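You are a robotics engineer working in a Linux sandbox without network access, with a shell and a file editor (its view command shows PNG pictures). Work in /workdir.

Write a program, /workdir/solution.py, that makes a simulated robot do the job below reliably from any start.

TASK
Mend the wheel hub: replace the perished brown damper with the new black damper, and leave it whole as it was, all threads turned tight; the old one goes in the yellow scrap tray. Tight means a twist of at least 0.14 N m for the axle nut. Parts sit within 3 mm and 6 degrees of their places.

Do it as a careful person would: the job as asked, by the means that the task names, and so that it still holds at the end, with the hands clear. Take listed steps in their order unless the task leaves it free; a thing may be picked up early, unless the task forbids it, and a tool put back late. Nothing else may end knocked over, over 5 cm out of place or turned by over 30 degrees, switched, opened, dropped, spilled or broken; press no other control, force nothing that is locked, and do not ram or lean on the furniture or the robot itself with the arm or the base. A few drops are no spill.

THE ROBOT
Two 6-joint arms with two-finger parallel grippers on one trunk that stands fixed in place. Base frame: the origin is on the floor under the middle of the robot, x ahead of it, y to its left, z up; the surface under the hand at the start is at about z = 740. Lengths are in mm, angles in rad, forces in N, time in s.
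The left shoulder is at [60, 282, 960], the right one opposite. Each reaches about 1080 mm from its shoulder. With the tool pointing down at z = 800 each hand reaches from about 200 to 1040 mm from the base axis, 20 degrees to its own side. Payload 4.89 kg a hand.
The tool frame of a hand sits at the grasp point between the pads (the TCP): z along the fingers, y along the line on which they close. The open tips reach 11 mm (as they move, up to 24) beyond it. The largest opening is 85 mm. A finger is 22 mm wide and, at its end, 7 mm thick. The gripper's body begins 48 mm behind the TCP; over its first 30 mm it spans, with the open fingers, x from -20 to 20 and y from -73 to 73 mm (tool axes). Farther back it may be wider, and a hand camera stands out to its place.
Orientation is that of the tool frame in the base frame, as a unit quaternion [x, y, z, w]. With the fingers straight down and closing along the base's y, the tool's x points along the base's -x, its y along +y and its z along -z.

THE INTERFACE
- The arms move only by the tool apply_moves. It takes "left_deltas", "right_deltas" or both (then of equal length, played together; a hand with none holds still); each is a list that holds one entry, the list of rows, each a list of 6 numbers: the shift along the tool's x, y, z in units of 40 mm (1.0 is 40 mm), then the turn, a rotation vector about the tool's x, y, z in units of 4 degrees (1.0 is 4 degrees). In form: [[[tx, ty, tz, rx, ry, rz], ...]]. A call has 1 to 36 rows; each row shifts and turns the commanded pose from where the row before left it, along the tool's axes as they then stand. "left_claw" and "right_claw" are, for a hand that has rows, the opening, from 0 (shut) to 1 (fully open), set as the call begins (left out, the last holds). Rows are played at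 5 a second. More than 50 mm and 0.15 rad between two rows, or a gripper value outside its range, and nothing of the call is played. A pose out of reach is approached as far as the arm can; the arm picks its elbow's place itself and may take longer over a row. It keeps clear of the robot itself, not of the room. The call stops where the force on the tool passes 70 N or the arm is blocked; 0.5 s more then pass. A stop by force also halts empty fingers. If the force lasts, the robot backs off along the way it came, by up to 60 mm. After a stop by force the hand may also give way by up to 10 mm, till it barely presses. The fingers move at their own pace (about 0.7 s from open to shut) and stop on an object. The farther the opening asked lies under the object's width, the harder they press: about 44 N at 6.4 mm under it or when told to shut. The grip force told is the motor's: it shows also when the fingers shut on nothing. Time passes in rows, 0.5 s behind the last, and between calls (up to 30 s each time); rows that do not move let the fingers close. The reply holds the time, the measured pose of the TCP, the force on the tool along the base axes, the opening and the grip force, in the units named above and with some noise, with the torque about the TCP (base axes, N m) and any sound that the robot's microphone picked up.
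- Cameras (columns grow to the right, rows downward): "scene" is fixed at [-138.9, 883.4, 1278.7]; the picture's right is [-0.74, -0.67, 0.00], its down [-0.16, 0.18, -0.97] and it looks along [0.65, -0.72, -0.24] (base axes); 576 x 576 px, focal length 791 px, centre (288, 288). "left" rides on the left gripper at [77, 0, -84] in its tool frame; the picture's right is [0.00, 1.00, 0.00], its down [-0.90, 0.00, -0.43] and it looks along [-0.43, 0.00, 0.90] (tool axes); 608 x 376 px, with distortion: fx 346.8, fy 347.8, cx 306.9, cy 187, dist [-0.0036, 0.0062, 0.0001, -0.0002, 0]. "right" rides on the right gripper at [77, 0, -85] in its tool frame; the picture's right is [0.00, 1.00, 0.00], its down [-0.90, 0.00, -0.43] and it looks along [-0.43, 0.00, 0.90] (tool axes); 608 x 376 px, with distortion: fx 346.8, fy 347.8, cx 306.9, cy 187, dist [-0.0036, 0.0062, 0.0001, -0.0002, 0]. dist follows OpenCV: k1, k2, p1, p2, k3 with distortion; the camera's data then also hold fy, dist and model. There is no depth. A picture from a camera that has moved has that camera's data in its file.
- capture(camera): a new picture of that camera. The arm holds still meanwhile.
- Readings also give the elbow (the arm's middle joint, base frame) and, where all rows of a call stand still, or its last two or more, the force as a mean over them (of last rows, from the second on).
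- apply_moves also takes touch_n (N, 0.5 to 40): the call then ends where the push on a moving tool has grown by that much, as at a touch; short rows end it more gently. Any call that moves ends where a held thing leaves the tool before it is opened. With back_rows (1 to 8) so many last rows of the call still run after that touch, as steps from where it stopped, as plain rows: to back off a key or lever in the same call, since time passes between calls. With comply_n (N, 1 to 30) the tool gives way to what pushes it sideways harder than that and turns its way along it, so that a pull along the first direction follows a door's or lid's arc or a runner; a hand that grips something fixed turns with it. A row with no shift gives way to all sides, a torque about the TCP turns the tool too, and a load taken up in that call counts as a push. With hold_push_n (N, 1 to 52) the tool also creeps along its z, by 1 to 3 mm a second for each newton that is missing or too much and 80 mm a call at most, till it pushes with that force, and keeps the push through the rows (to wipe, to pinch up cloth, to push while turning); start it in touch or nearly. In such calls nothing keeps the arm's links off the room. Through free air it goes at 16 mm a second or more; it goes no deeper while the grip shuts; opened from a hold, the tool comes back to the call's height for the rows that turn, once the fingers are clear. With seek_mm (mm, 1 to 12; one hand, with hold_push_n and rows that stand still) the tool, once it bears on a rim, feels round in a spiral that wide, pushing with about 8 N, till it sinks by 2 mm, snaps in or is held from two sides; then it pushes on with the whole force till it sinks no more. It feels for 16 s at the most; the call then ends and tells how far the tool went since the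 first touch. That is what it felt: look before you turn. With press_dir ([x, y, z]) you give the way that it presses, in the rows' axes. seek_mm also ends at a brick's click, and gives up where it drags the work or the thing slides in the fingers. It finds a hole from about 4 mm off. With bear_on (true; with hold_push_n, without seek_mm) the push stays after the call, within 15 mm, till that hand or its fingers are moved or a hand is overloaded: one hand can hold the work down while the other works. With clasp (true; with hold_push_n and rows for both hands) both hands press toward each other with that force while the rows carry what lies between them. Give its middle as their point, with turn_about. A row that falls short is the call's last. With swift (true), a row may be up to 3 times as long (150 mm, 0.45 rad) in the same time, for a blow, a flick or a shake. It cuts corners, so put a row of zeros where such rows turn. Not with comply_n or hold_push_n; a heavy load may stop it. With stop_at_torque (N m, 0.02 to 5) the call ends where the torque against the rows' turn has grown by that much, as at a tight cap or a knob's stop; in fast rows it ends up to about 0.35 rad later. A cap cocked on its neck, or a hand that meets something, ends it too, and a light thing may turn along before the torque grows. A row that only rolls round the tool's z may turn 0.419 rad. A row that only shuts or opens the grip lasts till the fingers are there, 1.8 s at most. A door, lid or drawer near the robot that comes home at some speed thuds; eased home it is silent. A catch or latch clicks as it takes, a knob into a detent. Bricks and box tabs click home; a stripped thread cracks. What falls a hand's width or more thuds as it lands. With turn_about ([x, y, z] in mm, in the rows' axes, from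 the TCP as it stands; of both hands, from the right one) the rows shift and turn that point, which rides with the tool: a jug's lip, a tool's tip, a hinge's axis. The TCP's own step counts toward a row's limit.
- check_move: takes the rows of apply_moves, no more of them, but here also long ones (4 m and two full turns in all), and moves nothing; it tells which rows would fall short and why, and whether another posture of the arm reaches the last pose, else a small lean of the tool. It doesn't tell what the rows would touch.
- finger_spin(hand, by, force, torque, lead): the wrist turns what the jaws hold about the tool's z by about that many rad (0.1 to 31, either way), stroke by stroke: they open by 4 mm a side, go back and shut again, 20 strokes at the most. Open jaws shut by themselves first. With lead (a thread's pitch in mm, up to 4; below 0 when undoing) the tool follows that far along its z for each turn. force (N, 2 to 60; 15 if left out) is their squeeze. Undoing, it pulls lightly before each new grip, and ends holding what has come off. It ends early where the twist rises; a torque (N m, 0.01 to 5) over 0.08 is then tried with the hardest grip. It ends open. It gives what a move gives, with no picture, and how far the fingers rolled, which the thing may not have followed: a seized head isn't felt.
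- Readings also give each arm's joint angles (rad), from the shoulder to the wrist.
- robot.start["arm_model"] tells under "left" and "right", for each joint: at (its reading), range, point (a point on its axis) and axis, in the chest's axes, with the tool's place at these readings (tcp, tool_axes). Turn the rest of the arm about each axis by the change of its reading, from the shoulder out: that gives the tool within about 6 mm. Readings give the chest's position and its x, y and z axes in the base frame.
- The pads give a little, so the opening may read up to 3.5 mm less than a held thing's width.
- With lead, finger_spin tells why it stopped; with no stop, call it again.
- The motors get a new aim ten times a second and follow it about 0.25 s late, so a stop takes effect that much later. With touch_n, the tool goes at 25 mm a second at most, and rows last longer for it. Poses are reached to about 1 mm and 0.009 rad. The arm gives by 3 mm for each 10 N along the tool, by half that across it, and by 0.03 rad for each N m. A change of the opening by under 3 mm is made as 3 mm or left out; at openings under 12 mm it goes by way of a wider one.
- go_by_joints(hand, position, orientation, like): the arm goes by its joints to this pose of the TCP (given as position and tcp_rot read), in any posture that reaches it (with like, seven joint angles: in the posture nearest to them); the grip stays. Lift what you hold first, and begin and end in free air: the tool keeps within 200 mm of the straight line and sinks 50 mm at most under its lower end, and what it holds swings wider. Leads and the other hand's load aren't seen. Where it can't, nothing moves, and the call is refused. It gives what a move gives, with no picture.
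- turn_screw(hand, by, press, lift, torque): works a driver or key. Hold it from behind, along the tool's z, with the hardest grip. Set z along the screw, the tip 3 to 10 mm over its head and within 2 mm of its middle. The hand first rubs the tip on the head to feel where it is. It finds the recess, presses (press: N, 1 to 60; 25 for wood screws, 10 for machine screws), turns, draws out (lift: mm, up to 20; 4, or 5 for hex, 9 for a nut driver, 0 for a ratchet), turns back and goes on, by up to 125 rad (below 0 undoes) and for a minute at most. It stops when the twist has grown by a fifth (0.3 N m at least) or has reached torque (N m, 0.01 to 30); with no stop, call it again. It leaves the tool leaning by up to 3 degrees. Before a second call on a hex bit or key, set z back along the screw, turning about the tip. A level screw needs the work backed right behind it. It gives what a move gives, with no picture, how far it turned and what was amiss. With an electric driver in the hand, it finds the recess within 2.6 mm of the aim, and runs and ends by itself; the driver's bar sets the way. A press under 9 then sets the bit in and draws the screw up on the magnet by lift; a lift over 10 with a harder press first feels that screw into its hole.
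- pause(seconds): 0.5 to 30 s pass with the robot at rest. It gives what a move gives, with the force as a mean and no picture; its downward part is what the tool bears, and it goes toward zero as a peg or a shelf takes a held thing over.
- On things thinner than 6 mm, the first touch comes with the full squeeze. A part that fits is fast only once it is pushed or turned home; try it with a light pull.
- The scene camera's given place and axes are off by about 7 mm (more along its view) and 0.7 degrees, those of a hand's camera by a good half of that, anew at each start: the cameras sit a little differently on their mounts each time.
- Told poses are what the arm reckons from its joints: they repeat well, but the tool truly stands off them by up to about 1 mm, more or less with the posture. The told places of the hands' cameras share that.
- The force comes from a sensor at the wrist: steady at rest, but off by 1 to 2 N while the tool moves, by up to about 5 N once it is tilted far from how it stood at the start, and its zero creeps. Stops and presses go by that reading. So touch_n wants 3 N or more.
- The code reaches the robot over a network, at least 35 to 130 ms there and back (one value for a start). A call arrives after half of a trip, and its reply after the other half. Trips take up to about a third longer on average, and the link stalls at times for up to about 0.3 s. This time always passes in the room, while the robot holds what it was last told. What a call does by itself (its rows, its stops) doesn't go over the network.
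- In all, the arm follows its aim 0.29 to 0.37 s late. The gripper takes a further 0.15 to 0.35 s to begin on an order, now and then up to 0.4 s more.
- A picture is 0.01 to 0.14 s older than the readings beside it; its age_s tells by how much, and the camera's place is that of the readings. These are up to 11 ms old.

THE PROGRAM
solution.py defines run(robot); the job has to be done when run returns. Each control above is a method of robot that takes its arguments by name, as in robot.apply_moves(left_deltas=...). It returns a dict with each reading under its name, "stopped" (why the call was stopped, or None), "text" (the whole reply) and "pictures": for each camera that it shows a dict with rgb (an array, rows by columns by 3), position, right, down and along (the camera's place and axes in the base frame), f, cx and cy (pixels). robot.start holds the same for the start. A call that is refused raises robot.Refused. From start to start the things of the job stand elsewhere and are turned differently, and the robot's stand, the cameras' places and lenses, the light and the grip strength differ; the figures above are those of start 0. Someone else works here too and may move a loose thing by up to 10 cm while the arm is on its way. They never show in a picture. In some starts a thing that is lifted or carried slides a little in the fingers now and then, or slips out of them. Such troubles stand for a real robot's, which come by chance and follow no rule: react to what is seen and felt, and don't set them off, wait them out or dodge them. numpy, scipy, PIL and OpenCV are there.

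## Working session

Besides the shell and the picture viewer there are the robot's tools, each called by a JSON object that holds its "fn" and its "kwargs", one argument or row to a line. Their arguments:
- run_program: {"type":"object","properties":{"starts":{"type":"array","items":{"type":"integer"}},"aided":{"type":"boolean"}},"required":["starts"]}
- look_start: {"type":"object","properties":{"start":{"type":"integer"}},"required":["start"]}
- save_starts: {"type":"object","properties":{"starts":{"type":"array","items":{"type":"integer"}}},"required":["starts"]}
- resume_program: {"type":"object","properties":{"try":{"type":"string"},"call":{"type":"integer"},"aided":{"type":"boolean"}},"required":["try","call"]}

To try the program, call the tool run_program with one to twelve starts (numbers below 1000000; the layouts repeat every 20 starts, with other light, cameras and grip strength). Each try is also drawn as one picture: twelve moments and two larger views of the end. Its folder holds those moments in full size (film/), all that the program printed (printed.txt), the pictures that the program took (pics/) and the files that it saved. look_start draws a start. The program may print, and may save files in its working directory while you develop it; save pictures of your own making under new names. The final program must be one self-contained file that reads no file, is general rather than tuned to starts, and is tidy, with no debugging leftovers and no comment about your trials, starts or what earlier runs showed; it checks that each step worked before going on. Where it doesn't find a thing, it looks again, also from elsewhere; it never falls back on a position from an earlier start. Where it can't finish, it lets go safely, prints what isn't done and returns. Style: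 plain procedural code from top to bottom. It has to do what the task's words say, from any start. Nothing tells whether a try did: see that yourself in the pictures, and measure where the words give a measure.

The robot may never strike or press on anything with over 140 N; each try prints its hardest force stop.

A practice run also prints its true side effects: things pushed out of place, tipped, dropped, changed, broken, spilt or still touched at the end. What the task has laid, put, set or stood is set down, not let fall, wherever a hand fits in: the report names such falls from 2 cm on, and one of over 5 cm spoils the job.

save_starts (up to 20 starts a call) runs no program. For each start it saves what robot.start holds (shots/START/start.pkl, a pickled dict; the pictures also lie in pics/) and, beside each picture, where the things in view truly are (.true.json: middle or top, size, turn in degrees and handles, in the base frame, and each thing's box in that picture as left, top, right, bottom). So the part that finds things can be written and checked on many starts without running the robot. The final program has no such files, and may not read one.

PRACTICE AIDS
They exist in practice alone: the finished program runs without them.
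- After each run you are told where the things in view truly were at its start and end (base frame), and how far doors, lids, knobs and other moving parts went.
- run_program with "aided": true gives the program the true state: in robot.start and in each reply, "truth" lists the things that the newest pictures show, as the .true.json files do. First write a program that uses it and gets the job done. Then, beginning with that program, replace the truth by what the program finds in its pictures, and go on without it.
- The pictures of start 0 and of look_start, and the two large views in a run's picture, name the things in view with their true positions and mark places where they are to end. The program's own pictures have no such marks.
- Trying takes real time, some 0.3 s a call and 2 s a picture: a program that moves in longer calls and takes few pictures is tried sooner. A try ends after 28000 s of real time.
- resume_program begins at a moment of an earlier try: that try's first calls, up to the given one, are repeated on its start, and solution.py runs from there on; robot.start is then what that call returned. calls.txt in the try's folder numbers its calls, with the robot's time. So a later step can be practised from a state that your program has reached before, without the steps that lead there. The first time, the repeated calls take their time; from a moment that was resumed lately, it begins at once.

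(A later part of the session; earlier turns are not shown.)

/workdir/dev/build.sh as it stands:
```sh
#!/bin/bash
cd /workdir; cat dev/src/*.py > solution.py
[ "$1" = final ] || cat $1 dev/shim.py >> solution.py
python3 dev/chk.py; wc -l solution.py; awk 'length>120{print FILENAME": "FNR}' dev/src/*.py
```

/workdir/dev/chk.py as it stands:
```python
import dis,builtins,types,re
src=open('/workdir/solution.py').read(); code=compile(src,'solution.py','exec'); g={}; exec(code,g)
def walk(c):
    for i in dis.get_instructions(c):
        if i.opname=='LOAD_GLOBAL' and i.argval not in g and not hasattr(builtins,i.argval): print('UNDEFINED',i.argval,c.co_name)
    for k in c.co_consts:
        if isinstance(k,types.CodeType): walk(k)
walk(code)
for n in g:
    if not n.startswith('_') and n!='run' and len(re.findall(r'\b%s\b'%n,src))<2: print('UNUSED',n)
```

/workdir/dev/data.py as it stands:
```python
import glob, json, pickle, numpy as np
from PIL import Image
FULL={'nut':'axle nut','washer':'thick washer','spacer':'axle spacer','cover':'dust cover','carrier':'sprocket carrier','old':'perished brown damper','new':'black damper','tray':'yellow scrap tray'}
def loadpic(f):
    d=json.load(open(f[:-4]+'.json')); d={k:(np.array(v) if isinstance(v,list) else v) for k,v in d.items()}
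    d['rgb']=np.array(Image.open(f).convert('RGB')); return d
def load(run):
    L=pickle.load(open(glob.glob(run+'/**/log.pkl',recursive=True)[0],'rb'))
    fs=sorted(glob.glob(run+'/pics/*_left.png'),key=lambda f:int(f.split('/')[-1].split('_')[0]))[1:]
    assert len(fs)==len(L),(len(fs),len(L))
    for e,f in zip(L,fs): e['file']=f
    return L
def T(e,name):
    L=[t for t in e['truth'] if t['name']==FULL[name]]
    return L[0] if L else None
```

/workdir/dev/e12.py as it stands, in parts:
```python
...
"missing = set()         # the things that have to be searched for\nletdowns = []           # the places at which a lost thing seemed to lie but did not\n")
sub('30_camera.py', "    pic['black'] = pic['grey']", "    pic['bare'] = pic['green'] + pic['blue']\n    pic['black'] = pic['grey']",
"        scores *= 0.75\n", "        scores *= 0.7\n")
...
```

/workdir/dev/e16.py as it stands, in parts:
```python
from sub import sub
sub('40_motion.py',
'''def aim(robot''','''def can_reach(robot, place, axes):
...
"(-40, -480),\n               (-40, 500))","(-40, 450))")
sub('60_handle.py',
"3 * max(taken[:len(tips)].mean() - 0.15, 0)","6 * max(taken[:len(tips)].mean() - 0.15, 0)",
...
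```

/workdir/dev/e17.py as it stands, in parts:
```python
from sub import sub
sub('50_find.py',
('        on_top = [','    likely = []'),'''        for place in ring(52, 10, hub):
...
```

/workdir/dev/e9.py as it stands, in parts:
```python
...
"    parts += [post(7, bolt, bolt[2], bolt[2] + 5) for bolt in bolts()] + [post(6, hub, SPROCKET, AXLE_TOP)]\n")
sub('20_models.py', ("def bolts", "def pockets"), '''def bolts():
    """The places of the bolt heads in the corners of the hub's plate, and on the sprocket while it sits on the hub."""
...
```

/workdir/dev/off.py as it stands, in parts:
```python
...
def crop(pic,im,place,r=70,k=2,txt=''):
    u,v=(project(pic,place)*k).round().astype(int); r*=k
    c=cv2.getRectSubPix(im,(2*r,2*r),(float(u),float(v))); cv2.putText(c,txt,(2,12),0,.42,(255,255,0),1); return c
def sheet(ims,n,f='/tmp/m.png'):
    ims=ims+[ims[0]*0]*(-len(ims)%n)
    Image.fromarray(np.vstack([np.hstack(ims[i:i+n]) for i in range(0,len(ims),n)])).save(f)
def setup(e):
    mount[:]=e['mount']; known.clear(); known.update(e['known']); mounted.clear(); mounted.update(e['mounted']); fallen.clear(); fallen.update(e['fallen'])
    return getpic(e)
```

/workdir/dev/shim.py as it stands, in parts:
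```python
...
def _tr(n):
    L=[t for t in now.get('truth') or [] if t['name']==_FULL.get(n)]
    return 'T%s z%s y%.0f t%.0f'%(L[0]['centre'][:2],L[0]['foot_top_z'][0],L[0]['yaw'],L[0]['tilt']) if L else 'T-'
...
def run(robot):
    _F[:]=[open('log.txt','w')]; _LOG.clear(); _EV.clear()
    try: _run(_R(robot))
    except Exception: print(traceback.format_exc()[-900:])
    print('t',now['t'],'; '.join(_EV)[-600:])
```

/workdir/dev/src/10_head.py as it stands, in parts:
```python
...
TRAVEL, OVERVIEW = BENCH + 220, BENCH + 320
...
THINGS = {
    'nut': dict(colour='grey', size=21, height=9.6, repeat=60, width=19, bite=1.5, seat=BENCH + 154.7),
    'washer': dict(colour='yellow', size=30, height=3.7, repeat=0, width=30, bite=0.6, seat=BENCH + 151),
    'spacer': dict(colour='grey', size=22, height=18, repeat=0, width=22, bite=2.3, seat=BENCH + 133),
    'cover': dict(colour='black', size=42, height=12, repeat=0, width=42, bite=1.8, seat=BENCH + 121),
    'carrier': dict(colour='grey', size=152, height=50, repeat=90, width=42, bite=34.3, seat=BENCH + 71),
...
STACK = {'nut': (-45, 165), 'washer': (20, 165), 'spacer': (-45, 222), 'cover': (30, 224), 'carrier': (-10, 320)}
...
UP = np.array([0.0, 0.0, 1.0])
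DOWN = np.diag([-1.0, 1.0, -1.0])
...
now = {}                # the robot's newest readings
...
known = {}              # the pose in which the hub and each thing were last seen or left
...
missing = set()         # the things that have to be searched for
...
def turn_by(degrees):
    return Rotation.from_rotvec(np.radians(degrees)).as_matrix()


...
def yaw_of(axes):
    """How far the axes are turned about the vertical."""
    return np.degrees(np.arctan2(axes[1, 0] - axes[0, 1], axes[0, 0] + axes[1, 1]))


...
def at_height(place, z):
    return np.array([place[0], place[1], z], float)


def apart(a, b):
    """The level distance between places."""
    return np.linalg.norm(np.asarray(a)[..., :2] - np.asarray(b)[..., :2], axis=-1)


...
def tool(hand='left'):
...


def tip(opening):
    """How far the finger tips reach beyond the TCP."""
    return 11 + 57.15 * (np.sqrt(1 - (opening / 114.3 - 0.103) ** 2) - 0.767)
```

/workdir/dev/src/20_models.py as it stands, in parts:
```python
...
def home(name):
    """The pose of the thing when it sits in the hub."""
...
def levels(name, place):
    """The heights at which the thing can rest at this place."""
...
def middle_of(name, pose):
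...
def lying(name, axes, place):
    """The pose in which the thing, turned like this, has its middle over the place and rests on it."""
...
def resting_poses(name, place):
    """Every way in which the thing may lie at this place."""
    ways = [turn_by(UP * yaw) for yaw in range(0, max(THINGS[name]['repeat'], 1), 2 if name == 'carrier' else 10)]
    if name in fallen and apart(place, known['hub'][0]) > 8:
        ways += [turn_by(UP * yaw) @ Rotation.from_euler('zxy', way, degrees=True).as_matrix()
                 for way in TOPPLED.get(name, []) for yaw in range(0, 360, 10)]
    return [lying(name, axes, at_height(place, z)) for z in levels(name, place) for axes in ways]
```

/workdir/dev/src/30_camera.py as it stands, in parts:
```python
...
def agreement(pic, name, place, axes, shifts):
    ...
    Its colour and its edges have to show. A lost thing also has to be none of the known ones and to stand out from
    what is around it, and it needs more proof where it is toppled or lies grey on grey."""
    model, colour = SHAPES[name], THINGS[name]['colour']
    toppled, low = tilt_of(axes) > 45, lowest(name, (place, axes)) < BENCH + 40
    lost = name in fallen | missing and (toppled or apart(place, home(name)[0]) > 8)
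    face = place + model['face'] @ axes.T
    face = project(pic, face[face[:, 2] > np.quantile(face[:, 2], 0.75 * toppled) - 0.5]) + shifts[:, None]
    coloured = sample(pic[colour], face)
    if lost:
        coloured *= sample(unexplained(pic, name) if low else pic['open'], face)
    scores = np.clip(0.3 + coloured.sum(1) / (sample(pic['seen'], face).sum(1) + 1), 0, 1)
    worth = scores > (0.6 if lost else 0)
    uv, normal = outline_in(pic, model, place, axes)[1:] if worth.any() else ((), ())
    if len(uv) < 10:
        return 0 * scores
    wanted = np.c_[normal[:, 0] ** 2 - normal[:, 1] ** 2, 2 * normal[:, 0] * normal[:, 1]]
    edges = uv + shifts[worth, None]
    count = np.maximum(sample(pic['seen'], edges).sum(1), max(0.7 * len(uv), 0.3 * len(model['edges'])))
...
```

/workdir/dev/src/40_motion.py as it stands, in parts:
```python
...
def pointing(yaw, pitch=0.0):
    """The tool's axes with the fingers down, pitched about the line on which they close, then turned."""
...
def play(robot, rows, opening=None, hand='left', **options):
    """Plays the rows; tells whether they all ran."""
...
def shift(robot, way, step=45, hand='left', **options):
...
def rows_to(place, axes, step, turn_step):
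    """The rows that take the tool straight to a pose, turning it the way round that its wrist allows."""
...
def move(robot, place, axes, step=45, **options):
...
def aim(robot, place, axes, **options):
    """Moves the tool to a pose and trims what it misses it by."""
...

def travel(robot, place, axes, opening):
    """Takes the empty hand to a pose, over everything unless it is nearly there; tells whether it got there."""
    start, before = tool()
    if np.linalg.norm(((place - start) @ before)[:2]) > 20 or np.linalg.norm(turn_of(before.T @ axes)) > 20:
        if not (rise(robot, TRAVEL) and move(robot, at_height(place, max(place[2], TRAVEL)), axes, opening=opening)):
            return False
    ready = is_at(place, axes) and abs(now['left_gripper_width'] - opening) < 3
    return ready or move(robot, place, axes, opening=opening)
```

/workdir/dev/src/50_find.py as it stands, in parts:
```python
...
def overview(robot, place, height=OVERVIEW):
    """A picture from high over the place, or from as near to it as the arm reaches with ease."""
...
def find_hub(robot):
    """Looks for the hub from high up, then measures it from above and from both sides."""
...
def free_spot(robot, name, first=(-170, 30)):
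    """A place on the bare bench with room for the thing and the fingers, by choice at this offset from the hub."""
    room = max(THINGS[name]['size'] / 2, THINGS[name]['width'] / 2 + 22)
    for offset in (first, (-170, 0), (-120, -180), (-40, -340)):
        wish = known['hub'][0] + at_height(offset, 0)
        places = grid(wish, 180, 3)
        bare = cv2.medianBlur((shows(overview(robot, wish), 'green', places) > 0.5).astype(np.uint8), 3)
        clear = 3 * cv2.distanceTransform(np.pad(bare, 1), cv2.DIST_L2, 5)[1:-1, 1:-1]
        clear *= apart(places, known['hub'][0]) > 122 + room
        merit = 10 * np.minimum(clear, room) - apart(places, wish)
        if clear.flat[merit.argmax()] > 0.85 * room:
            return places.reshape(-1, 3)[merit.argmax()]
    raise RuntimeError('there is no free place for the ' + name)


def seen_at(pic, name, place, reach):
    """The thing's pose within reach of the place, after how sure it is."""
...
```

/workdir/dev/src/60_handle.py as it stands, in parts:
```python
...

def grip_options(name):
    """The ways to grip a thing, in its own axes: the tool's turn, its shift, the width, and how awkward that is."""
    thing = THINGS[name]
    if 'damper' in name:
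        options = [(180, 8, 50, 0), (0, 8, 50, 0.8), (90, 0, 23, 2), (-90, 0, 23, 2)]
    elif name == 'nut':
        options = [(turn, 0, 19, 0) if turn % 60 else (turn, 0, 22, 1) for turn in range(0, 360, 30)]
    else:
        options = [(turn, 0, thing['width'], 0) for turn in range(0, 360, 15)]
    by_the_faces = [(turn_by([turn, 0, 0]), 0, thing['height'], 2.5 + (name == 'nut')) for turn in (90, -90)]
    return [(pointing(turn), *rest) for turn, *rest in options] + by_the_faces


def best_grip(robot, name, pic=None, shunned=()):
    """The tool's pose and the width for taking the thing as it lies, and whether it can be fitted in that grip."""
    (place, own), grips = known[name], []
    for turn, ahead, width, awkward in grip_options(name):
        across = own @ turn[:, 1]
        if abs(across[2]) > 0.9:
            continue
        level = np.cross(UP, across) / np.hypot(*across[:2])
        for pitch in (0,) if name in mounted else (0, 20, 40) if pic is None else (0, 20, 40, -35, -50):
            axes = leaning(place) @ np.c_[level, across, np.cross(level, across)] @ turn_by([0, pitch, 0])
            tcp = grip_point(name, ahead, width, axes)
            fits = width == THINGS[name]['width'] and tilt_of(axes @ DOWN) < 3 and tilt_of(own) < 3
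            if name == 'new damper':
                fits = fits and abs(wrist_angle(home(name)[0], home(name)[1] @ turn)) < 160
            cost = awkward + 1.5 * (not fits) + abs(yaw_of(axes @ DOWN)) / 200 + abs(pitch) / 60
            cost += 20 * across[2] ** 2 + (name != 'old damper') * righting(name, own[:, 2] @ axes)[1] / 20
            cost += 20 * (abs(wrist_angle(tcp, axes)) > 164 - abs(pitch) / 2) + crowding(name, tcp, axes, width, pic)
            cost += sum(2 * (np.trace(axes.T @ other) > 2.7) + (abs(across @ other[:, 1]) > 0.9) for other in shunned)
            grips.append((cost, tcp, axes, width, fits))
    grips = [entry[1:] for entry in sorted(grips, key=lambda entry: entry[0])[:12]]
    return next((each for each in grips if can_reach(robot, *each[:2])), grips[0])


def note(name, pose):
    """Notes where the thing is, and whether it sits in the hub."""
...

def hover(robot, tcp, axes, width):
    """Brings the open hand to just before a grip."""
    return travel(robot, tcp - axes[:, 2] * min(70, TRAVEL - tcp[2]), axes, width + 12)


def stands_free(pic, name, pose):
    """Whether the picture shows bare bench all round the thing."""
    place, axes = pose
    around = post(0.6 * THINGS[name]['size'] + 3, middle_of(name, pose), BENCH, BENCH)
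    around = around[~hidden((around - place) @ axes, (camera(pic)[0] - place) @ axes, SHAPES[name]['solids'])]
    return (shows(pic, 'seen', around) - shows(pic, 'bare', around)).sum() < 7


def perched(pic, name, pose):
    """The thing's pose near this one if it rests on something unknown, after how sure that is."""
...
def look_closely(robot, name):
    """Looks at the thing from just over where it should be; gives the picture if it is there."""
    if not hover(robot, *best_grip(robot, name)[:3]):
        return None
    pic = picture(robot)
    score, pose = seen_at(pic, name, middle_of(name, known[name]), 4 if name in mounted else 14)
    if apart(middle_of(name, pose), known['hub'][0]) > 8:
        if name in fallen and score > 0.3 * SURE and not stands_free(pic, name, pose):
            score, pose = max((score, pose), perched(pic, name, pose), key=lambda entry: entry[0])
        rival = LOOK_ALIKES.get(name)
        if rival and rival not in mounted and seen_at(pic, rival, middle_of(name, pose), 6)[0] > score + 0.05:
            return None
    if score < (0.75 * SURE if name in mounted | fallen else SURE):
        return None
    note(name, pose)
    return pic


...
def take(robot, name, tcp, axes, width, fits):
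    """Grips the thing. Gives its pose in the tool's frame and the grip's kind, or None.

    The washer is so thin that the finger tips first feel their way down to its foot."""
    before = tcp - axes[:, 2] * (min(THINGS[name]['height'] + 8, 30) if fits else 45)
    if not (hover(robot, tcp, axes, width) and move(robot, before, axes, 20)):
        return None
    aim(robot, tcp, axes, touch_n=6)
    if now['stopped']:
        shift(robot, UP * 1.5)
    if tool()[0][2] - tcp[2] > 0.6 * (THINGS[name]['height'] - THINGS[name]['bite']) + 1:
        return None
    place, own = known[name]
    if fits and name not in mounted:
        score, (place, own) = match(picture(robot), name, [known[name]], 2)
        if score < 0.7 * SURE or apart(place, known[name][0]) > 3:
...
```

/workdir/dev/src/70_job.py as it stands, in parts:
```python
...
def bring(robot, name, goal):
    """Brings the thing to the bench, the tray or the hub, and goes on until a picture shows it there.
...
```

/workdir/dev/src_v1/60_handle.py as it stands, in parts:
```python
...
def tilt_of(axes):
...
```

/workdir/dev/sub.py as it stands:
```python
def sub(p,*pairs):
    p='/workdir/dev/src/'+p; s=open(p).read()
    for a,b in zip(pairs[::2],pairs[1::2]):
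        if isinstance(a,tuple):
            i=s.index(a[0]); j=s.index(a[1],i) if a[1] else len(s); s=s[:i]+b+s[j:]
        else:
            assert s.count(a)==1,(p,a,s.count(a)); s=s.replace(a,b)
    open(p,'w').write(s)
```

```bash
cd /workdir/dev; python3 tk.py 022_start57 262 420 900; grep -E "sightings|seen_at" ../runs/022_start57/log.txt | awk '$1>262' | head -8 | cut -c1-170; python3 tk.py 022_start49 289 560 1500; python3 tk.py 022_start56 419 900 2200
```

```text
== 022_start57 
323#39 see 0.10 65,69,767 t90{0,-38 z806 t46}; 
340#42 see 0.12 -78,-60,767 t90; per 0.13 -81,-54,766 t87; 
417#58 see 0.08 91,62,767 t90
 268.4    sightings old damper [] (9.8s)
 279.3    sightings old damper [[385.0, 444.0, 759.0], [384.0, 565.0, 752.0], [506.0, 241.0, 760.0]] (11.4s)
 292.8    seen_at old damper 0.12 [386.2 438.1 740. ] y134.9 t0.0 T[487.0, 268.0] z806.0 y-90 t46 (0.7s)
 294.8    seen_at old damper 0.12 [389.4 590.6 751.8] y81.9 t90.0 T- (0.6s)
 298.4    seen_at old damper 0.14 [491.2 249.8 847.3] y-107.6 t90.0 T[487.0, 268.0] z806.0 y-90 t46 (0.6s)
 300.3    sightings old damper [[378.0, 463.0, 759.0]] (3.9s)
 307.0    seen_at old damper 0.02 [403.4 443.  751.8] y149.4 t90.0 T[487.0, 268.0] z806.0 y-90 t46 (0.8s)
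 309.7    sightings old damper [[535.0, 250.0, 767.0], [555.0, 378.0, 767.0]] (4.7s)
== 022_start49 
330#38 see 0.29 32,-69,759 t90{0,-38 z806 t41}; per 0.30 30,-70,759 t84; aim> 25,-57,834 y118 w61.9!; 
340#39 see 0.20 14,-70,839 t90; per 0.22 14,-69,839 t93; 
381#44 see 0.33 35,-68,759 t90; per 0.27 30,-70,759 t84; LIMIT ng>take>hover>travel>move>move; 
402#45 see 0.20 12,-62,847 t90; per 0.26 11,-67,852 t101; 
430#48 see 0.16 39,-59,844 t180; per 0.20 41,-59,844 t175; 
456#51 see 0.31 -5,-41,821 t90; per 0.29 -5,-38,823 t89; aim> -17,-41,862 y-87 w38.5!{0,-38 z805 t42}; 
472#52 see 0.04 -33,-62,839 t90{0,-38 z806 t42}; 
514#57 see 0.35 0,-34,837 t90; per 0.38 0,-35,836 t89; aim> 12,-35,862 y86 w38.0!{0,-38 z805 t43}; 
528#58 see 0.32 4,-43,837 t90{0,-38 z806 t43}; per 0.35 -3,-47,852 t91; aim> 17,-43,861 y-90 w38.0!{0,-38 z805 t43}; grip 17,-43,865 y-90 w0.0{3,-39 z803 t52}; grip 17,-43,866 y-90 w38.0{0,-38 z805 t44}; 
554#59 see 0.23 42,-56,847 t90; per 0.26 42,-58,846 t91
== 022_start56 
438#46 see 0.57 -243,-56,759 t90{-238,-69 z731 t90}; per 0.59 -732,-54,3 t90; 
447#48 see 0.60 -732,-54,4 t90; per 0.61 -732,-54,4 t90; grip -238,-67,778 y24 w25.0{-238,-67 z731 t90}; drop -169,30,778 y-0 w38.1{-169,29 z731 t90}; 
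471#49 see 0.56 -169,43,759 t90; grip -169,31,780 y-1 w25.0{-169,30 z731 t90}; drop -168,30,780 y-0 w38.4{-168,30 z731 t90}; 
499#50 see 0.56 -168,44,759 t90; grip -168,31,779 y0 w25.0; drop -168,30,780 y-0 w38.4{-169,29 z731 t90}; 
526#51 see 0.55 -169,44,759 t90; grip -169,31,779 y-0 w25.0{-169,30 z731 t90}; drop -170,29,779 y0 w37.8{-170,28 z731 t90}; 
553#52 see 0.56 -170,42,759 t90; grip -170,29,780 y-0 w25.0{-170,29 z731 t90}; drop -169,29,780 y0 w37.8{-169,28 z731 t90}; 
579#53 see 0.56 -169,42,759 t90; grip -169,29,779 y-0 w25.0{-169,29 z731 t90}; drop -168,30,780 y0 w37.8; 
605#54 see 0.56 -168,43,759 t90; grip -168,30,779 y0 w25.0; drop -168,29,779 y-0 w38.4; 
631#55 see 0.56 -169,43,759 t90; grip -169,31,779 y-0 w25.0{-169,30 z731 t90}; drop -169,29,780 y-0 w38.4{-169,29 z731 t90}; 
657#56 see 0.56 -169,43,759 t90; grip -169,30,779 y-1 w25.0; drop -168,29,779 y0 w37.8{-168,28 z731 t90}; 
684#57 see 0.56 -168,43,759 t90; grip -168,31,778 y1 w25.0{-168,30 z731 t90}; drop -169,29,779 y-0 w38.1{-169,29 z731 t90}; 
710#58 see 0.55 -169,43,759 t90; grip -169,30,779 y-1 w25.0; drop -170,30,779 y0 w38.7{-170,29 z731 t90}; 
736#59 see 0.56 -170,43,759 t90; grip -170,31,779 y-0 w25.0{-170,30 z731 t90}; drop -169,29,780 y0 w38.4{-170,29 z731 t90}; 
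761#60 see 0.56 -170,43,759 t90; grip -170,30,778 y1 w25.0; SLIP -170,30,964{-122,93 z733 t101}; 
787#63 see 0.30 -89,87,751 t90{-97,97 z739 t59}; per 0.63 -90,90,749 t58; grip -98,100,779 y127 w49.3{-97,98 z739 t59}; drop -169,49,767 y-90 w62.1{-170,30 z740 t0}; 
827#64 see 0.64 -169,32,740 t0; grip -169,40,778 y-91 w49.3{-169,30 z740 t0}; drop 0,-47,840 y90 w61.4{0,-38 z802 t0}; 
852#67 see 0.66 0,-38,802 t0; 
858#68 see 0.68 -10,317,740 t0{-10,316 z740 t0}; grip -10,316,796 y0 w41.9; drop 0,0,867 y-0 w54.7{0,0 z811 t0}; 
884#71 see 0.65 0,0,811 t0; 
889#72 see 0.75 29,223,740 t0{29,222 z740 t0}
```

```bash
cd /workdir/dev; cat > /tmp/a.py <<'E'
exec(open('/workdir/dev/off.py').read())
ims=[]
for d,n,ts in (('022_start57','old damper',(268,298)),('022_start49','old damper',(456,514)),('022_start53','carrier',(470,480))):
    L=load('/workdir/runs/'+d)
    for t in ts:
        i=min(range(len(L)),key=lambda i:abs(L[i]['t']-t)); e=L[i]; pic=setup(e); tt=T(e,n); print(d,i,tt and {k:tt[k] for k in('centre','tilt','yaw','foot_top_z')})
        im=cv2.resize((255*(pic['rgb']/255.)**.7).astype(np.uint8),None,fx=2,fy=2,interpolation=cv2.INTER_CUBIC)
        ims.append(crop(pic,im,np.array(tt['centre']),100,2,'%s %d'%(d,i)))
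sheet(ims,3)
E
python3 /tmp/a.py; python3 tk.py 022_start49 560 640 600
```

```text
022_start57 29 {'centre': [487.0, 268.0, 823.0], 'tilt': 46, 'yaw': -90.0, 'foot_top_z': [806.0, 841.0]}
022_start57 33 {'centre': [487.0, 268.0, 823.0], 'tilt': 46, 'yaw': -90.0, 'foot_top_z': [806.0, 841.0]}
022_start49 51 {'centre': [787.0, -32.0, 823.0], 'tilt': 41, 'yaw': -90.0, 'foot_top_z': [806.0, 841.0]}
022_start49 57 {'centre': [787.0, -32.0, 823.0], 'tilt': 42, 'yaw': -90.0, 'foot_top_z': [806.0, 841.0]}
022_start53 51 {'centre': [442.0, 272.0, 899.0], 'tilt': 73, 'yaw': -109.0, 'foot_top_z': [808.0, 991.0]}
022_start53 52 {'centre': [442.0, 272.0, 899.0], 'tilt': 73, 'yaw': -109.0, 'foot_top_z': [808.0, 991.0]}
== 022_start49 
578#62 see 0.12 55,64,767 t90; per 0.00 48,62,770 t74; 
603#66 see 0.28 0,-43,802 t0{0,-38 z805 t44}; per 0.36 0,-41,808 t17; grip -1,-49,843 y89 w49.7; drop -3,-175,771 y-45 w61.9{9,-187 z744 t0}; 
631#69 see 0.61 10,-186,744 t0; per 0.61 9,-185,745 t0; 
637#70 see 0.68 -196,-189,740 t0{-196,-191 z740 t0}
```

View /tmp/m.png

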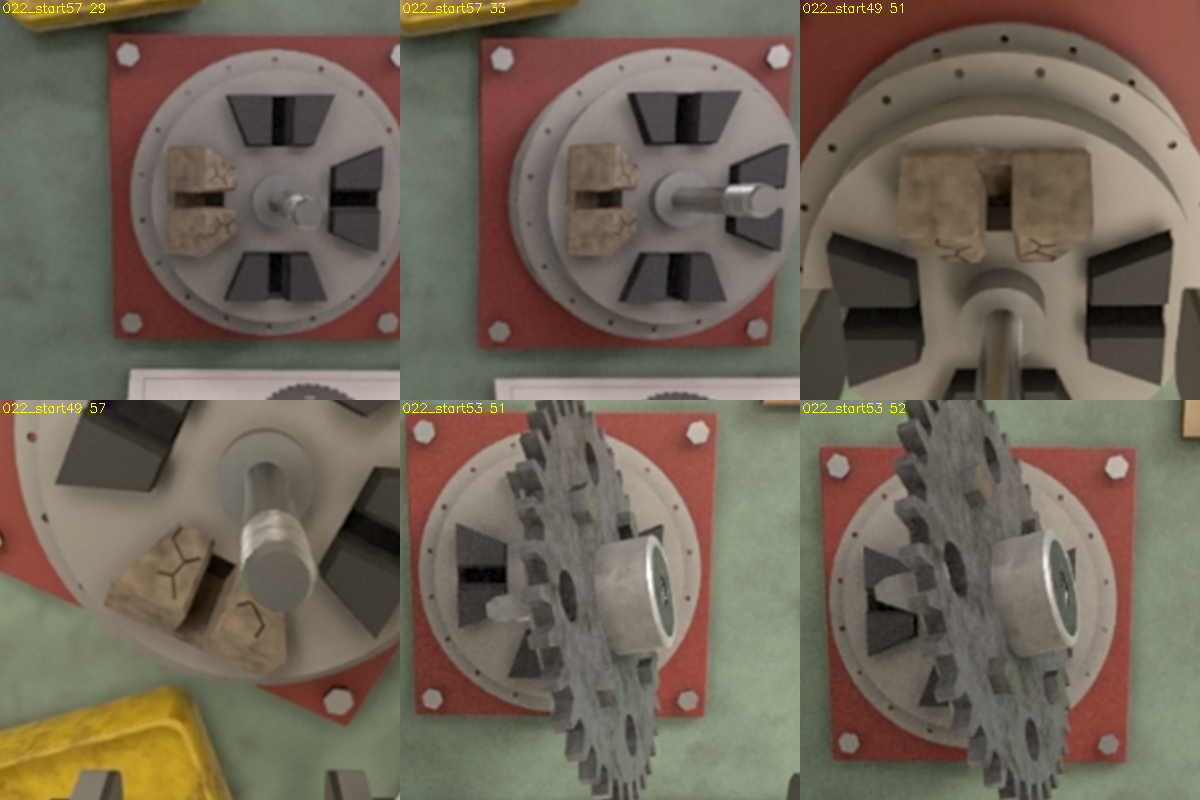

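```bash
cd /workdir/dev; cat > e18.py <<'E'
from sub import sub
sub('20_models.py',
'''    return [lying(name, axes, at_height(place, z)) for z in levels(name, place) for axes in ways]
''','''    poses = [lying(name, axes, at_height(place, z)) for z in levels(name, place) for axes in ways]
    if name in fallen and 'damper' in name and apart(place, home(name)[0]) < 8:
        seat, axes = home(name)
        poses += [lying(name, axes @ turn_by([0, tilt, 0]), seat + UP * 4) for tilt in (-44, -25, 25, 44)]
    return poses
''')
sub('30_camera.py',"    if lost:\n        coloured","    if lost and colour in ('grey', 'black'):\n        coloured")
sub('40_motion.py',"def travel(robot, place, axes, opening):","def travel(robot, place, axes, opening, **options):",
"return ready or move(robot, place, axes, opening=opening)","return ready or move(robot, place, axes, opening=opening, **options)")
sub('60_handle.py',
('def grip_options','def best_grip'),'''def grip_options(name, blocked):
    """The ways to grip a thing, in its own axes: the tool's turn, its shift, the width, and how awkward that is.

    A toppled thing cannot be righted in a grip across its faces, but it can be taken out of a corner."""
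    thing = THINGS[name]
    if 'damper' in name:
        options = [(180, 8, 50, 0), (0, 8, 50, 0.8), (90, 0, 23, 2), (-90, 0, 23, 2)]
    elif name == 'nut':
        options = [(turn, 0, 19, 0) if turn % 60 else (turn, 0, 22, 1) for turn in range(0, 360, 30)]
    else:
        options = [(turn, 0, thing['width'], 0) for turn in range(0, 360, 15)]
    across_faces = [(turn_by([turn, 0, 0]), 0, thing['height'], 4) for turn in (90, -90) if blocked]
    return [(pointing(turn), *rest) for turn, *rest in options] + across_faces


''',
"in grip_options(name):","in grip_options(name, len(shunned) > 0):",
('def hover','def stands_free'),'''def hover(robot, name, tcp, axes, width):
    """Brings the open hand to just before a grip; by touch where the thing may have fallen into a narrow place."""
    care = dict(touch_n=12) if name in fallen else {}
    return travel(robot, tcp - axes[:, 2] * min(70, TRAVEL - tcp[2]), axes, width + 12, **care)


''',
"hover(robot, *best_grip","hover(robot, name, *best_grip",
('    before = tcp - axes[:, 2] * (min','    aim(robot, tcp, axes, touch_n=6)'),'''    before = tcp - axes[:, 2] * min(THINGS[name]['height'] + 8, 30)
    if not (hover(robot, name, tcp, axes, width) and (name in fallen or move(robot, before, axes, 20))):
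        return None
''')
E
python3 e18.py; cat > /tmp/a.py <<'E'
exec(open('/workdir/dev/off.py').read())
for d,i in (('022_start57',29),('022_start57',33),('022_start49',51),('022_start49',57),('022_start49',66)):
    n='old damper'; e=load('/workdir/runs/'+d)[i]; missing.add(n); pic=setup(e)
    s,p=seen_at(pic,n,home(n)[0],0 if i<40 else 14); s2,p2=perched(pic,n,p); print('%.2f'%s,middle_of(n,p),tilt_of(p[1]).round(),'%.2f'%s2,middle_of(n,p2),tilt_of(p2[1]).round(),T(e,n)['centre'])
note(n,p); can_reach=lambda *a:True
g=best_grip(None,n,pic); print(g[0],yaw_of(g[1]@DOWN),tilt_of(g[1]@DOWN),g[2:],tip(g[2]))
E
python3 /tmp/a.py
```

```text
0.48 [486.96 268.82 822.85] 44.0 0.34 [486.56 268.32 828.27] 45.0 [487.0, 268.0, 823.0]
0.45 [486.66 268.27 822.85] 44.0 0.00 [486.64 267.95 823.59] 45.0 [487.0, 268.0, 823.0]
0.52 [787.76 -30.55 822.85] 44.0 0.00 [787.72 -31.   824.34] 41.0 [787.0, -32.0, 823.0]
0.49 [796.53 -30.15 829.31] 90.0 0.45 [796.53 -27.63 836.5 ] 94.0 [787.0, -32.0, 823.0]
0.46 [787.39 -30.19 822.85] 44.0 0.40 [787.44 -33.93 827.95] 45.0 [787.0, -32.0, 823.0]
[787.39 -29.83 851.77] 90.26517341773697 8.829439591767651e-05 (50, np.False_) 21.024976229569916
```

```bash
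cd /workdir/dev; cat > x_slip2.py <<'E'
# ---- practice only: let the carrier go on its sideways leg
_move=move; _RNG={}
def move(robot, place, axes, step=45, **options):
    f=sys._getframe(1)
    if f.f_code.co_name=='carry' and _RNG.get('arm'):
        rng=_RNG.setdefault('r',np.random.default_rng(int(np.asarray(robot.start['pictures']['left']['rgb']).sum())))
        n,held=f.f_locals['name'],f.f_locals['held']
        if apart(place,tool()[0])>100:
            _RNG['arm']=0
            rows=rows_to(place,axes,step,8); k=rng.integers(1,8)
            if play(robot,rows[:k]):
                play(robot,[[0]*6]*3,held['width']+12); p=tool()[0]; overview(robot,p)
                _EV.append('%.0f DROP %s %s #%d %s'%(now['t'],n[:3],(p-known['hub'][0]).round().astype(int).tolist(),len(_LOG)-1,_tr(n)))
            return False
    return _move(robot,place,axes,step,**options)
def run(robot):
    now.update(robot.start); missing.add('new damper')
    shift(robot, [430, -520, 1180] - tool('right')[0], hand='right'); find_hub(robot)
    for name in STACK:
        _RNG['arm']=name=='carrier'; bring(robot,name,'bench')
E
./build.sh dev/x_slip2.py; sed -i 's/print(traceback.format_exc()\[-900:\])/print(traceback.format_exc()[-900 if sys.exc_info()[0] is not RuntimeError else -50:])/' shim.py; ./build.sh dev/x_slip2.py
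```

```text
1356 solution.py
1356 solution.py
```

{"fn": "run_program", "kwargs": {
  "starts": [60,63,64,65,66,67,70,74],
  "aided": true
}}

```text
start 60: the program ran to its end; ended at 280 s after 199 calls; force stops 0; side effects: none; picture: runs/023_start60/film.png
truly, at the start (base frame, mm): black damper middle [596.0, -42.0, 753.0], turned 70.0 degrees; black damper middle [699.0, 55.0, 815.0], turned -180.0 degrees; sprocket carrier middle [737.0, 55.0, 836.0], turned -90.0 degrees; dust cover middle [737.0, 55.0, 867.0], turned -90.0 degrees; axle spacer middle [737.0, 55.0, 882.0], turned -90.0 degrees; thick washer middle [737.0, 55.0, 893.0], turned -90.0 degrees; axle nut middle [737.0, 55.0, 900.0], turned -90.0 degrees; perished brown damper middle [737.0, 17.0, 815.0], turned -90.0 degrees; hub scrap top [698.0, -185.0, 744.0], turned -19.0 degrees; ribbed board middle [597.0, 255.0, 748.0], turned -90.0 degrees
truly, at the end (base frame, mm): black damper middle [596.0, -42.0, 753.0], turned 70.0 degrees; black damper middle [775.0, 55.0, 815.0], turned 0.0 degrees; black damper middle [737.0, 93.0, 815.0], turned 90.0 degrees; black damper middle [699.0, 55.0, 815.0], turned -180.0 degrees; sprocket carrier middle [730.0, 374.0, 765.0], turned -45.0 degrees; dust cover middle [766.0, 279.0, 746.0], turned -32.0 degrees; axle spacer middle [692.0, 279.0, 749.0], turned -89.0 degrees; thick washer middle [757.0, 221.0, 742.0], turned -90.0 degrees; axle nut middle [694.0, 221.0, 745.0], turned 30.0 degrees; perished brown damper middle [737.0, 17.0, 815.0], turned -90.0 degrees; hub scrap top [698.0, -185.0, 744.0], turned -19.0 degrees; ribbed board middle [597.0, 255.0, 748.0], turned -90.0 degrees; steel plate middle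 [656.0, 675.0, 758.0], turned -75.0 degrees; webbed pressure plate middle [808.0, 675.0, 760.0], turned -70.0 degrees; leaflet middle [964.0, 74.0, 873.0], turned -95.0 degrees; steel plate board middle [732.0, 745.0, 748.0], turned -90.0 degrees
t 279.8 245 DROP car [-5, 173, 243] #20 T[795.0, 215.0] z740.0 y-47 t0

start 63: the program ran to its end; ended at 402 s after 267 calls; force stops 0; side effects: none; picture: runs/023_start63/film.png
truly, at the start (base frame, mm): black damper middle [373.0, 115.0, 753.0], turned 30.0 degrees; sprocket carrier middle [537.0, 255.0, 836.0], turned -90.0 degrees; dust cover middle [537.0, 255.0, 867.0], turned -90.0 degrees; axle spacer middle [537.0, 255.0, 882.0], turned -90.0 degrees; thick washer middle [537.0, 255.0, 893.0], turned -90.0 degrees; axle nut middle [537.0, 255.0, 900.0], turned -90.0 degrees; hub scrap top [577.0, 5.0, 744.0], turned -90.0 degrees; yellow scrap tray middle [577.0, 5.0, 757.0], turned -90.0 degrees; green roller middle [487.0, -250.0, 758.0], turned -90.0 degrees; green roller middle [422.0, -250.0, 758.0], turned -90.0 degrees; green roller middle [552.0, -250.0, 758.0], turned -90.0 degrees; leaflet middle [757.0, 370.0, 873.0], turned -91.0 degrees; roller board middle [487.0, -285.0, 746.0], turned -90.0 degrees
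truly, at the end (base frame, mm): 
t found')
RuntimeError: the carrier was not found

t 401.9 225 DROP car [-1, 29, 242] #20 T-

start 64: the program ran to its end; ended at 280 s after 205 calls; force stops 0; side effects: none; picture: runs/023_start64/film.png
truly, at the start (base frame, mm): black damper middle [544.0, -48.0, 753.0], turned -31.0 degrees; sprocket carrier middle [687.0, 105.0, 836.0], turned -90.0 degrees; dust cover middle [687.0, 105.0, 867.0], turned -90.0 degrees; axle spacer middle [687.0, 105.0, 882.0], turned -90.0 degrees; thick washer middle [687.0, 105.0, 893.0], turned -90.0 degrees; axle nut middle [687.0, 105.0, 900.0], turned -90.0 degrees; hub scrap top [727.0, -145.0, 744.0], turned -90.0 degrees; ribbed board middle [547.0, 305.0, 748.0], turned -90.0 degrees; leaflet middle [928.0, 118.0, 873.0], turned -91.0 degrees
truly, at the end (base frame, mm): black damper middle [544.0, -48.0, 753.0], turned -31.0 degrees; black damper middle [725.0, 105.0, 815.0], turned 0.0 degrees; black damper middle [687.0, 143.0, 815.0], turned 90.0 degrees; black damper middle [649.0, 105.0, 815.0], turned -180.0 degrees; sprocket carrier middle [781.0, 281.0, 765.0], turned -81.0 degrees; dust cover middle [717.0, 329.0, 746.0], turned -16.0 degrees; axle spacer middle [643.0, 328.0, 749.0], turned -77.0 degrees; thick washer middle [714.0, 272.0, 742.0], turned -85.0 degrees; axle nut middle [644.0, 271.0, 745.0], turned 30.0 degrees; perished brown damper middle [687.0, 67.0, 815.0], turned -90.0 degrees; hub scrap top [727.0, -145.0, 744.0], turned -90.0 degrees; leaflet middle [937.0, 116.0, 873.0], turned -93.0 degrees; ribbed board middle [547.0, 305.0, 748.0], turned -90.0 degrees; yellow scrap tray middle [727.0, -145.0, 757.0],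 turned -90.0 degrees; green roller middle [572.0, -470.0, 758.0], turned -90.0 degrees
t 279.5 176 SLIP spacer [ -1.   0. 213.] T[687.0, 105.0] z873.0 y-88 t0; 254 DROP car [-5, 171, 243] #23 T[781.0, 281.0] z740.0 y-81 t0

start 65: the program ran to its end; ended at 287 s after 215 calls; force stops 0; side effects: none; picture: runs/023_start65/film.png
truly, at the start (base frame, mm): black damper middle [611.0, -160.0, 753.0], turned 63.0 degrees; sprocket carrier middle [687.0, 105.0, 836.0], turned -90.0 degrees; dust cover middle [687.0, 105.0, 867.0], turned -90.0 degrees; axle spacer middle [687.0, 105.0, 882.0], turned -90.0 degrees; thick washer middle [687.0, 105.0, 893.0], turned -90.0 degrees; axle nut middle [687.0, 105.0, 900.0], turned -90.0 degrees; perished brown damper middle [687.0, 67.0, 815.0], turned -90.0 degrees; hub scrap top [606.0, -54.0, 744.0], turned 1.0 degrees; green roller middle [572.0, -400.0, 758.0], turned -90.0 degrees; green roller middle [637.0, -400.0, 758.0], turned -90.0 degrees; green roller middle [702.0, -400.0, 758.0], turned -90.0 degrees; ribbed board middle [547.0, 305.0, 748.0], turned -90.0 degrees; roller board middle [637.0, -435.0, 746.0], turned -90.0 degrees; green roller middle [572.0, -470.0, 758.0], turned -90.0 degrees; green roller middle [637.0, -470.0, 758.0], turned -90.0 degrees; yellow scrap tray middle [606.0, -54.0, 757.0], turned 1.0 degrees
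truly, at the end (base frame, mm): black damper middle [611.0, -160.0, 753.0], turned 63.0 degrees; black damper middle [725.0, 105.0, 815.0], turned 0.0 degrees; black damper middle [687.0, 143.0, 815.0], turned 90.0 degrees; black damper middle [649.0, 105.0, 815.0], turned -180.0 degrees; sprocket carrier middle [521.0, -179.0, 769.0], turned -39.0 degrees; dust cover middle [716.0, 329.0, 746.0], turned -30.0 degrees; axle spacer middle [641.0, 327.0, 749.0], turned -91.0 degrees; thick washer middle [708.0, 270.0, 742.0], turned -90.0 degrees; axle nut middle [641.0, 270.0, 745.0], turned 30.0 degrees; perished brown damper middle [687.0, 67.0, 815.0], turned -90.0 degrees; hub scrap top [606.0, -54.0, 744.0], turned 1.0 degrees; yellow scrap tray middle [606.0, -54.0, 757.0], turned 1.0 degrees; green roller middle [572.0, -400.0, 758.0], turned -90.0 degrees; green roller middle [637.0, -400.0, 758.0], turned -90.0 degrees; roller board middle [637.0, -435.0, 746.0], turned -90.0 degrees; green roller middle [702.0, -400.0, 758.0], turned -90.0 degrees
t 287.4 230 DROP car [-5, 144, 243] #20 T[664.0, 246.0] z712.0 y-96 t23

start 66: the program ran to its end; ended at 257 s after 182 calls; force stops 0; side effects: none; picture: runs/023_start66/film.png
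truly, at the start (base frame, mm): black damper middle [574.0, -162.0, 753.0], turned -153.0 degrees; sprocket carrier middle [637.0, 55.0, 836.0], turned -90.0 degrees; dust cover middle [637.0, 55.0, 867.0], turned -90.0 degrees; axle spacer middle [637.0, 55.0, 882.0], turned -90.0 degrees; thick washer middle [637.0, 55.0, 893.0], turned -90.0 degrees; axle nut middle [637.0, 55.0, 900.0], turned -90.0 degrees; hub scrap top [452.0, -49.0, 744.0], turned -86.0 degrees; green roller middle [522.0, -450.0, 758.0], turned -90.0 degrees; green roller middle [587.0, -450.0, 758.0], turned -90.0 degrees; green roller middle [652.0, -450.0, 758.0], turned -90.0 degrees; ribbed board middle [497.0, 255.0, 748.0], turned -90.0 degrees; roller board middle [587.0, -485.0, 746.0], turned -90.0 degrees; green roller middle [522.0, -520.0, 758.0], turned -90.0 degrees; green roller middle [587.0, -520.0, 758.0], turned -90.0 degrees; green roller middle [652.0, -520.0, 758.0], turned -90.0 degrees; yellow scrap tray middle [452.0, -49.0, 757.0], turned -86.0 degrees
truly, at the end (base frame, mm): black damper middle [574.0, -162.0, 753.0], turned -153.0 degrees; black damper middle [675.0, 55.0, 815.0], turned 0.0 degrees; black damper middle [637.0, 93.0, 815.0], turned 90.0 degrees; black damper middle [599.0, 55.0, 815.0], turned -180.0 degrees; sprocket carrier middle [629.0, 259.0, 765.0], turned -97.0 degrees; perished brown damper middle [637.0, 17.0, 815.0], turned -90.0 degrees; hub scrap top [452.0, -49.0, 744.0], turned -86.0 degrees; ribbed board middle [497.0, 255.0, 748.0], turned -90.0 degrees; leaflet middle [872.0, 164.0, 873.0], turned -91.0 degrees; yellow scrap tray middle [452.0, -49.0, 757.0], turned -86.0 degrees; green roller middle [522.0, -520.0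, 758.0], turned -90.0 degrees; green roller middle [522.0, -450.0, 758.0], turned -90.0 degrees
t 256.4 243 DROP car [-7, 202, 243] #20 T[629.0, 259.0] z740.0 y-97 t0

start 67: the program ran to its end; ended at 254 s after 190 calls; force stops 0; side effects: none; picture: runs/023_start67/film.png
truly, at the start (base frame, mm): black damper middle [449.0, -12.0, 753.0], turned -59.0 degrees; sprocket carrier middle [637.0, 155.0, 836.0], turned -90.0 degrees; dust cover middle [637.0, 155.0, 867.0], turned -90.0 degrees; axle spacer middle [637.0, 155.0, 882.0], turned -90.0 degrees; thick washer middle [637.0, 155.0, 893.0], turned -90.0 degrees; axle nut middle [637.0, 155.0, 900.0], turned -90.0 degrees; hub scrap top [677.0, -95.0, 744.0], turned -90.0 degrees; green roller middle [587.0, -350.0, 758.0], turned -90.0 degrees; yellow scrap tray middle [677.0, -95.0, 757.0], turned -90.0 degrees; green roller middle [652.0, -350.0, 758.0], turned -90.0 degrees; ribbed board middle [497.0, 355.0, 748.0], turned -90.0 degrees; green roller middle [522.0, -350.0, 758.0], turned -90.0 degrees; roller board middle [587.0, -385.0, 746.0], turned -90.0 degrees; green roller middle [587.0, -420.0, 758.0], turned -90.0 degrees; green roller middle [652.0, -420.0, 758.0], turned -90.0 degrees; green roller middle [522.0, -420.0, 758.0], turned -90.0 degrees
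truly, at the end (base frame, mm): black damper middle [449.0, -12.0, 753.0], turned -59.0 degrees; black damper middle [675.0, 155.0, 815.0], turned 0.0 degrees; black damper middle [637.0, 193.0, 815.0], turned 90.0 degrees; black damper middle [599.0, 155.0, 815.0], turned -180.0 degrees; sprocket carrier middle [626.0, 359.0, 765.0], turned -95.0 degrees; perished brown damper middle [637.0, 117.0, 815.0], turned -90.0 degrees; hub scrap top [677.0, -95.0, 744.0], turned -90.0 degrees; ribbed board middle [497.0, 355.0, 748.0], turned -90.0 degrees; leaflet middle [857.0, 259.0, 873.0], turned -83.0 degrees; green roller middle [522.0, -420.0, 758.0], turned -90.0 degrees
t 253.8 241 DROP car [-4, 202, 243] #20 T[626.0, 359.0] z740.0 y-95 t0

start 70: the program ran to its end; ended at 241 s after 183 calls; force stops 0; side effects: none; picture: runs/023_start70/film.png
truly, at the start (base frame, mm): black damper middle [690.0, -158.0, 753.0], turned -48.0 degrees; black damper middle [749.0, 105.0, 815.0], turned -180.0 degrees; sprocket carrier middle [787.0, 105.0, 836.0], turned -90.0 degrees; dust cover middle [787.0, 105.0, 867.0], turned -90.0 degrees; axle spacer middle [787.0, 105.0, 882.0], turned -90.0 degrees; thick washer middle [787.0, 105.0, 893.0], turned -90.0 degrees; axle nut middle [787.0, 105.0, 900.0], turned -90.0 degrees; perished brown damper middle [787.0, 67.0, 815.0], turned -90.0 degrees; hub scrap top [827.0, -145.0, 744.0], turned -90.0 degrees; ribbed board middle [647.0, 305.0, 748.0], turned -90.0 degrees
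truly, at the end (base frame, mm): black damper middle [690.0, -158.0, 753.0], turned -48.0 degrees; black damper middle [825.0, 105.0, 815.0], turned 0.0 degrees; black damper middle [787.0, 143.0, 815.0], turned 90.0 degrees; black damper middle [749.0, 105.0, 815.0], turned -180.0 degrees; sprocket carrier middle [771.0, 308.0, 765.0], turned -79.0 degrees; dust cover middle [880.0, 469.0, 746.0], turned -101.0 degrees; thick washer middle [808.0, 269.0, 742.0], turned -90.0 degrees; axle nut middle [743.0, 270.0, 745.0], turned 29.0 degrees; perished brown damper middle [787.0, 67.0, 815.0], turned -90.0 degrees; hub scrap top [827.0, -145.0, 744.0], turned -90.0 degrees; ribbed board middle [647.0, 305.0, 748.0], turned -90.0 degrees; leaflet middle [994.0, 147.0, 873.0], turned -89.0 degrees; steel plate middle [706.0, 725.0, 758.0], turned -75.0 degrees; webbed pressure plate middle [858.0, 725.0, 760.0], turned -70.0 degrees
t 240.8 226 DROP car [-7, 202, 243] #20 T[771.0, 308.0] z740.0 y-79 t0

start 74: the program ran to its end; ended at 246 s after 188 calls; force stops 0; side effects: none; picture: runs/023_start74/film.png
truly, at the start (base frame, mm): black damper middle [596.0, -85.0, 753.0], turned -164.0 degrees; sprocket carrier middle [737.0, 55.0, 836.0], turned -90.0 degrees; dust cover middle [737.0, 55.0, 867.0], turned -90.0 degrees; axle spacer middle [737.0, 55.0, 882.0], turned -90.0 degrees; thick washer middle [737.0, 55.0, 893.0], turned -90.0 degrees; axle nut middle [737.0, 55.0, 900.0], turned -90.0 degrees; hub scrap top [777.0, -195.0, 744.0], turned -90.0 degrees; ribbed board middle [597.0, 255.0, 748.0], turned -90.0 degrees
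truly, at the end (base frame, mm): black damper middle [596.0, -85.0, 753.0], turned -164.0 degrees; black damper middle [737.0, 93.0, 815.0], turned 90.0 degrees; sprocket carrier middle [726.0, 255.0, 765.0], turned -92.0 degrees; ribbed board middle [597.0, 255.0, 748.0], turned -90.0 degrees; leaflet middle [939.0, 216.0, 873.0], turned -90.0 degrees
t 246.3 234 DROP car [-6, 200, 242] #20 T[726.0, 255.0] z740.0 y-92 t0
```

```bash
cd /workdir/dev; cat > e19.py <<'E'
from sub import sub
sub('50_find.py',"(first, (-170, 0), (-120, -180), (-40, -340))","(first, STACK['carrier'], (-170, 0), (-120, -180), (-40, -340))")
E
python3 e19.py; ./build.sh; rm -rf src_v2; cp -r src src_v2
```

```text
1336 solution.py
```

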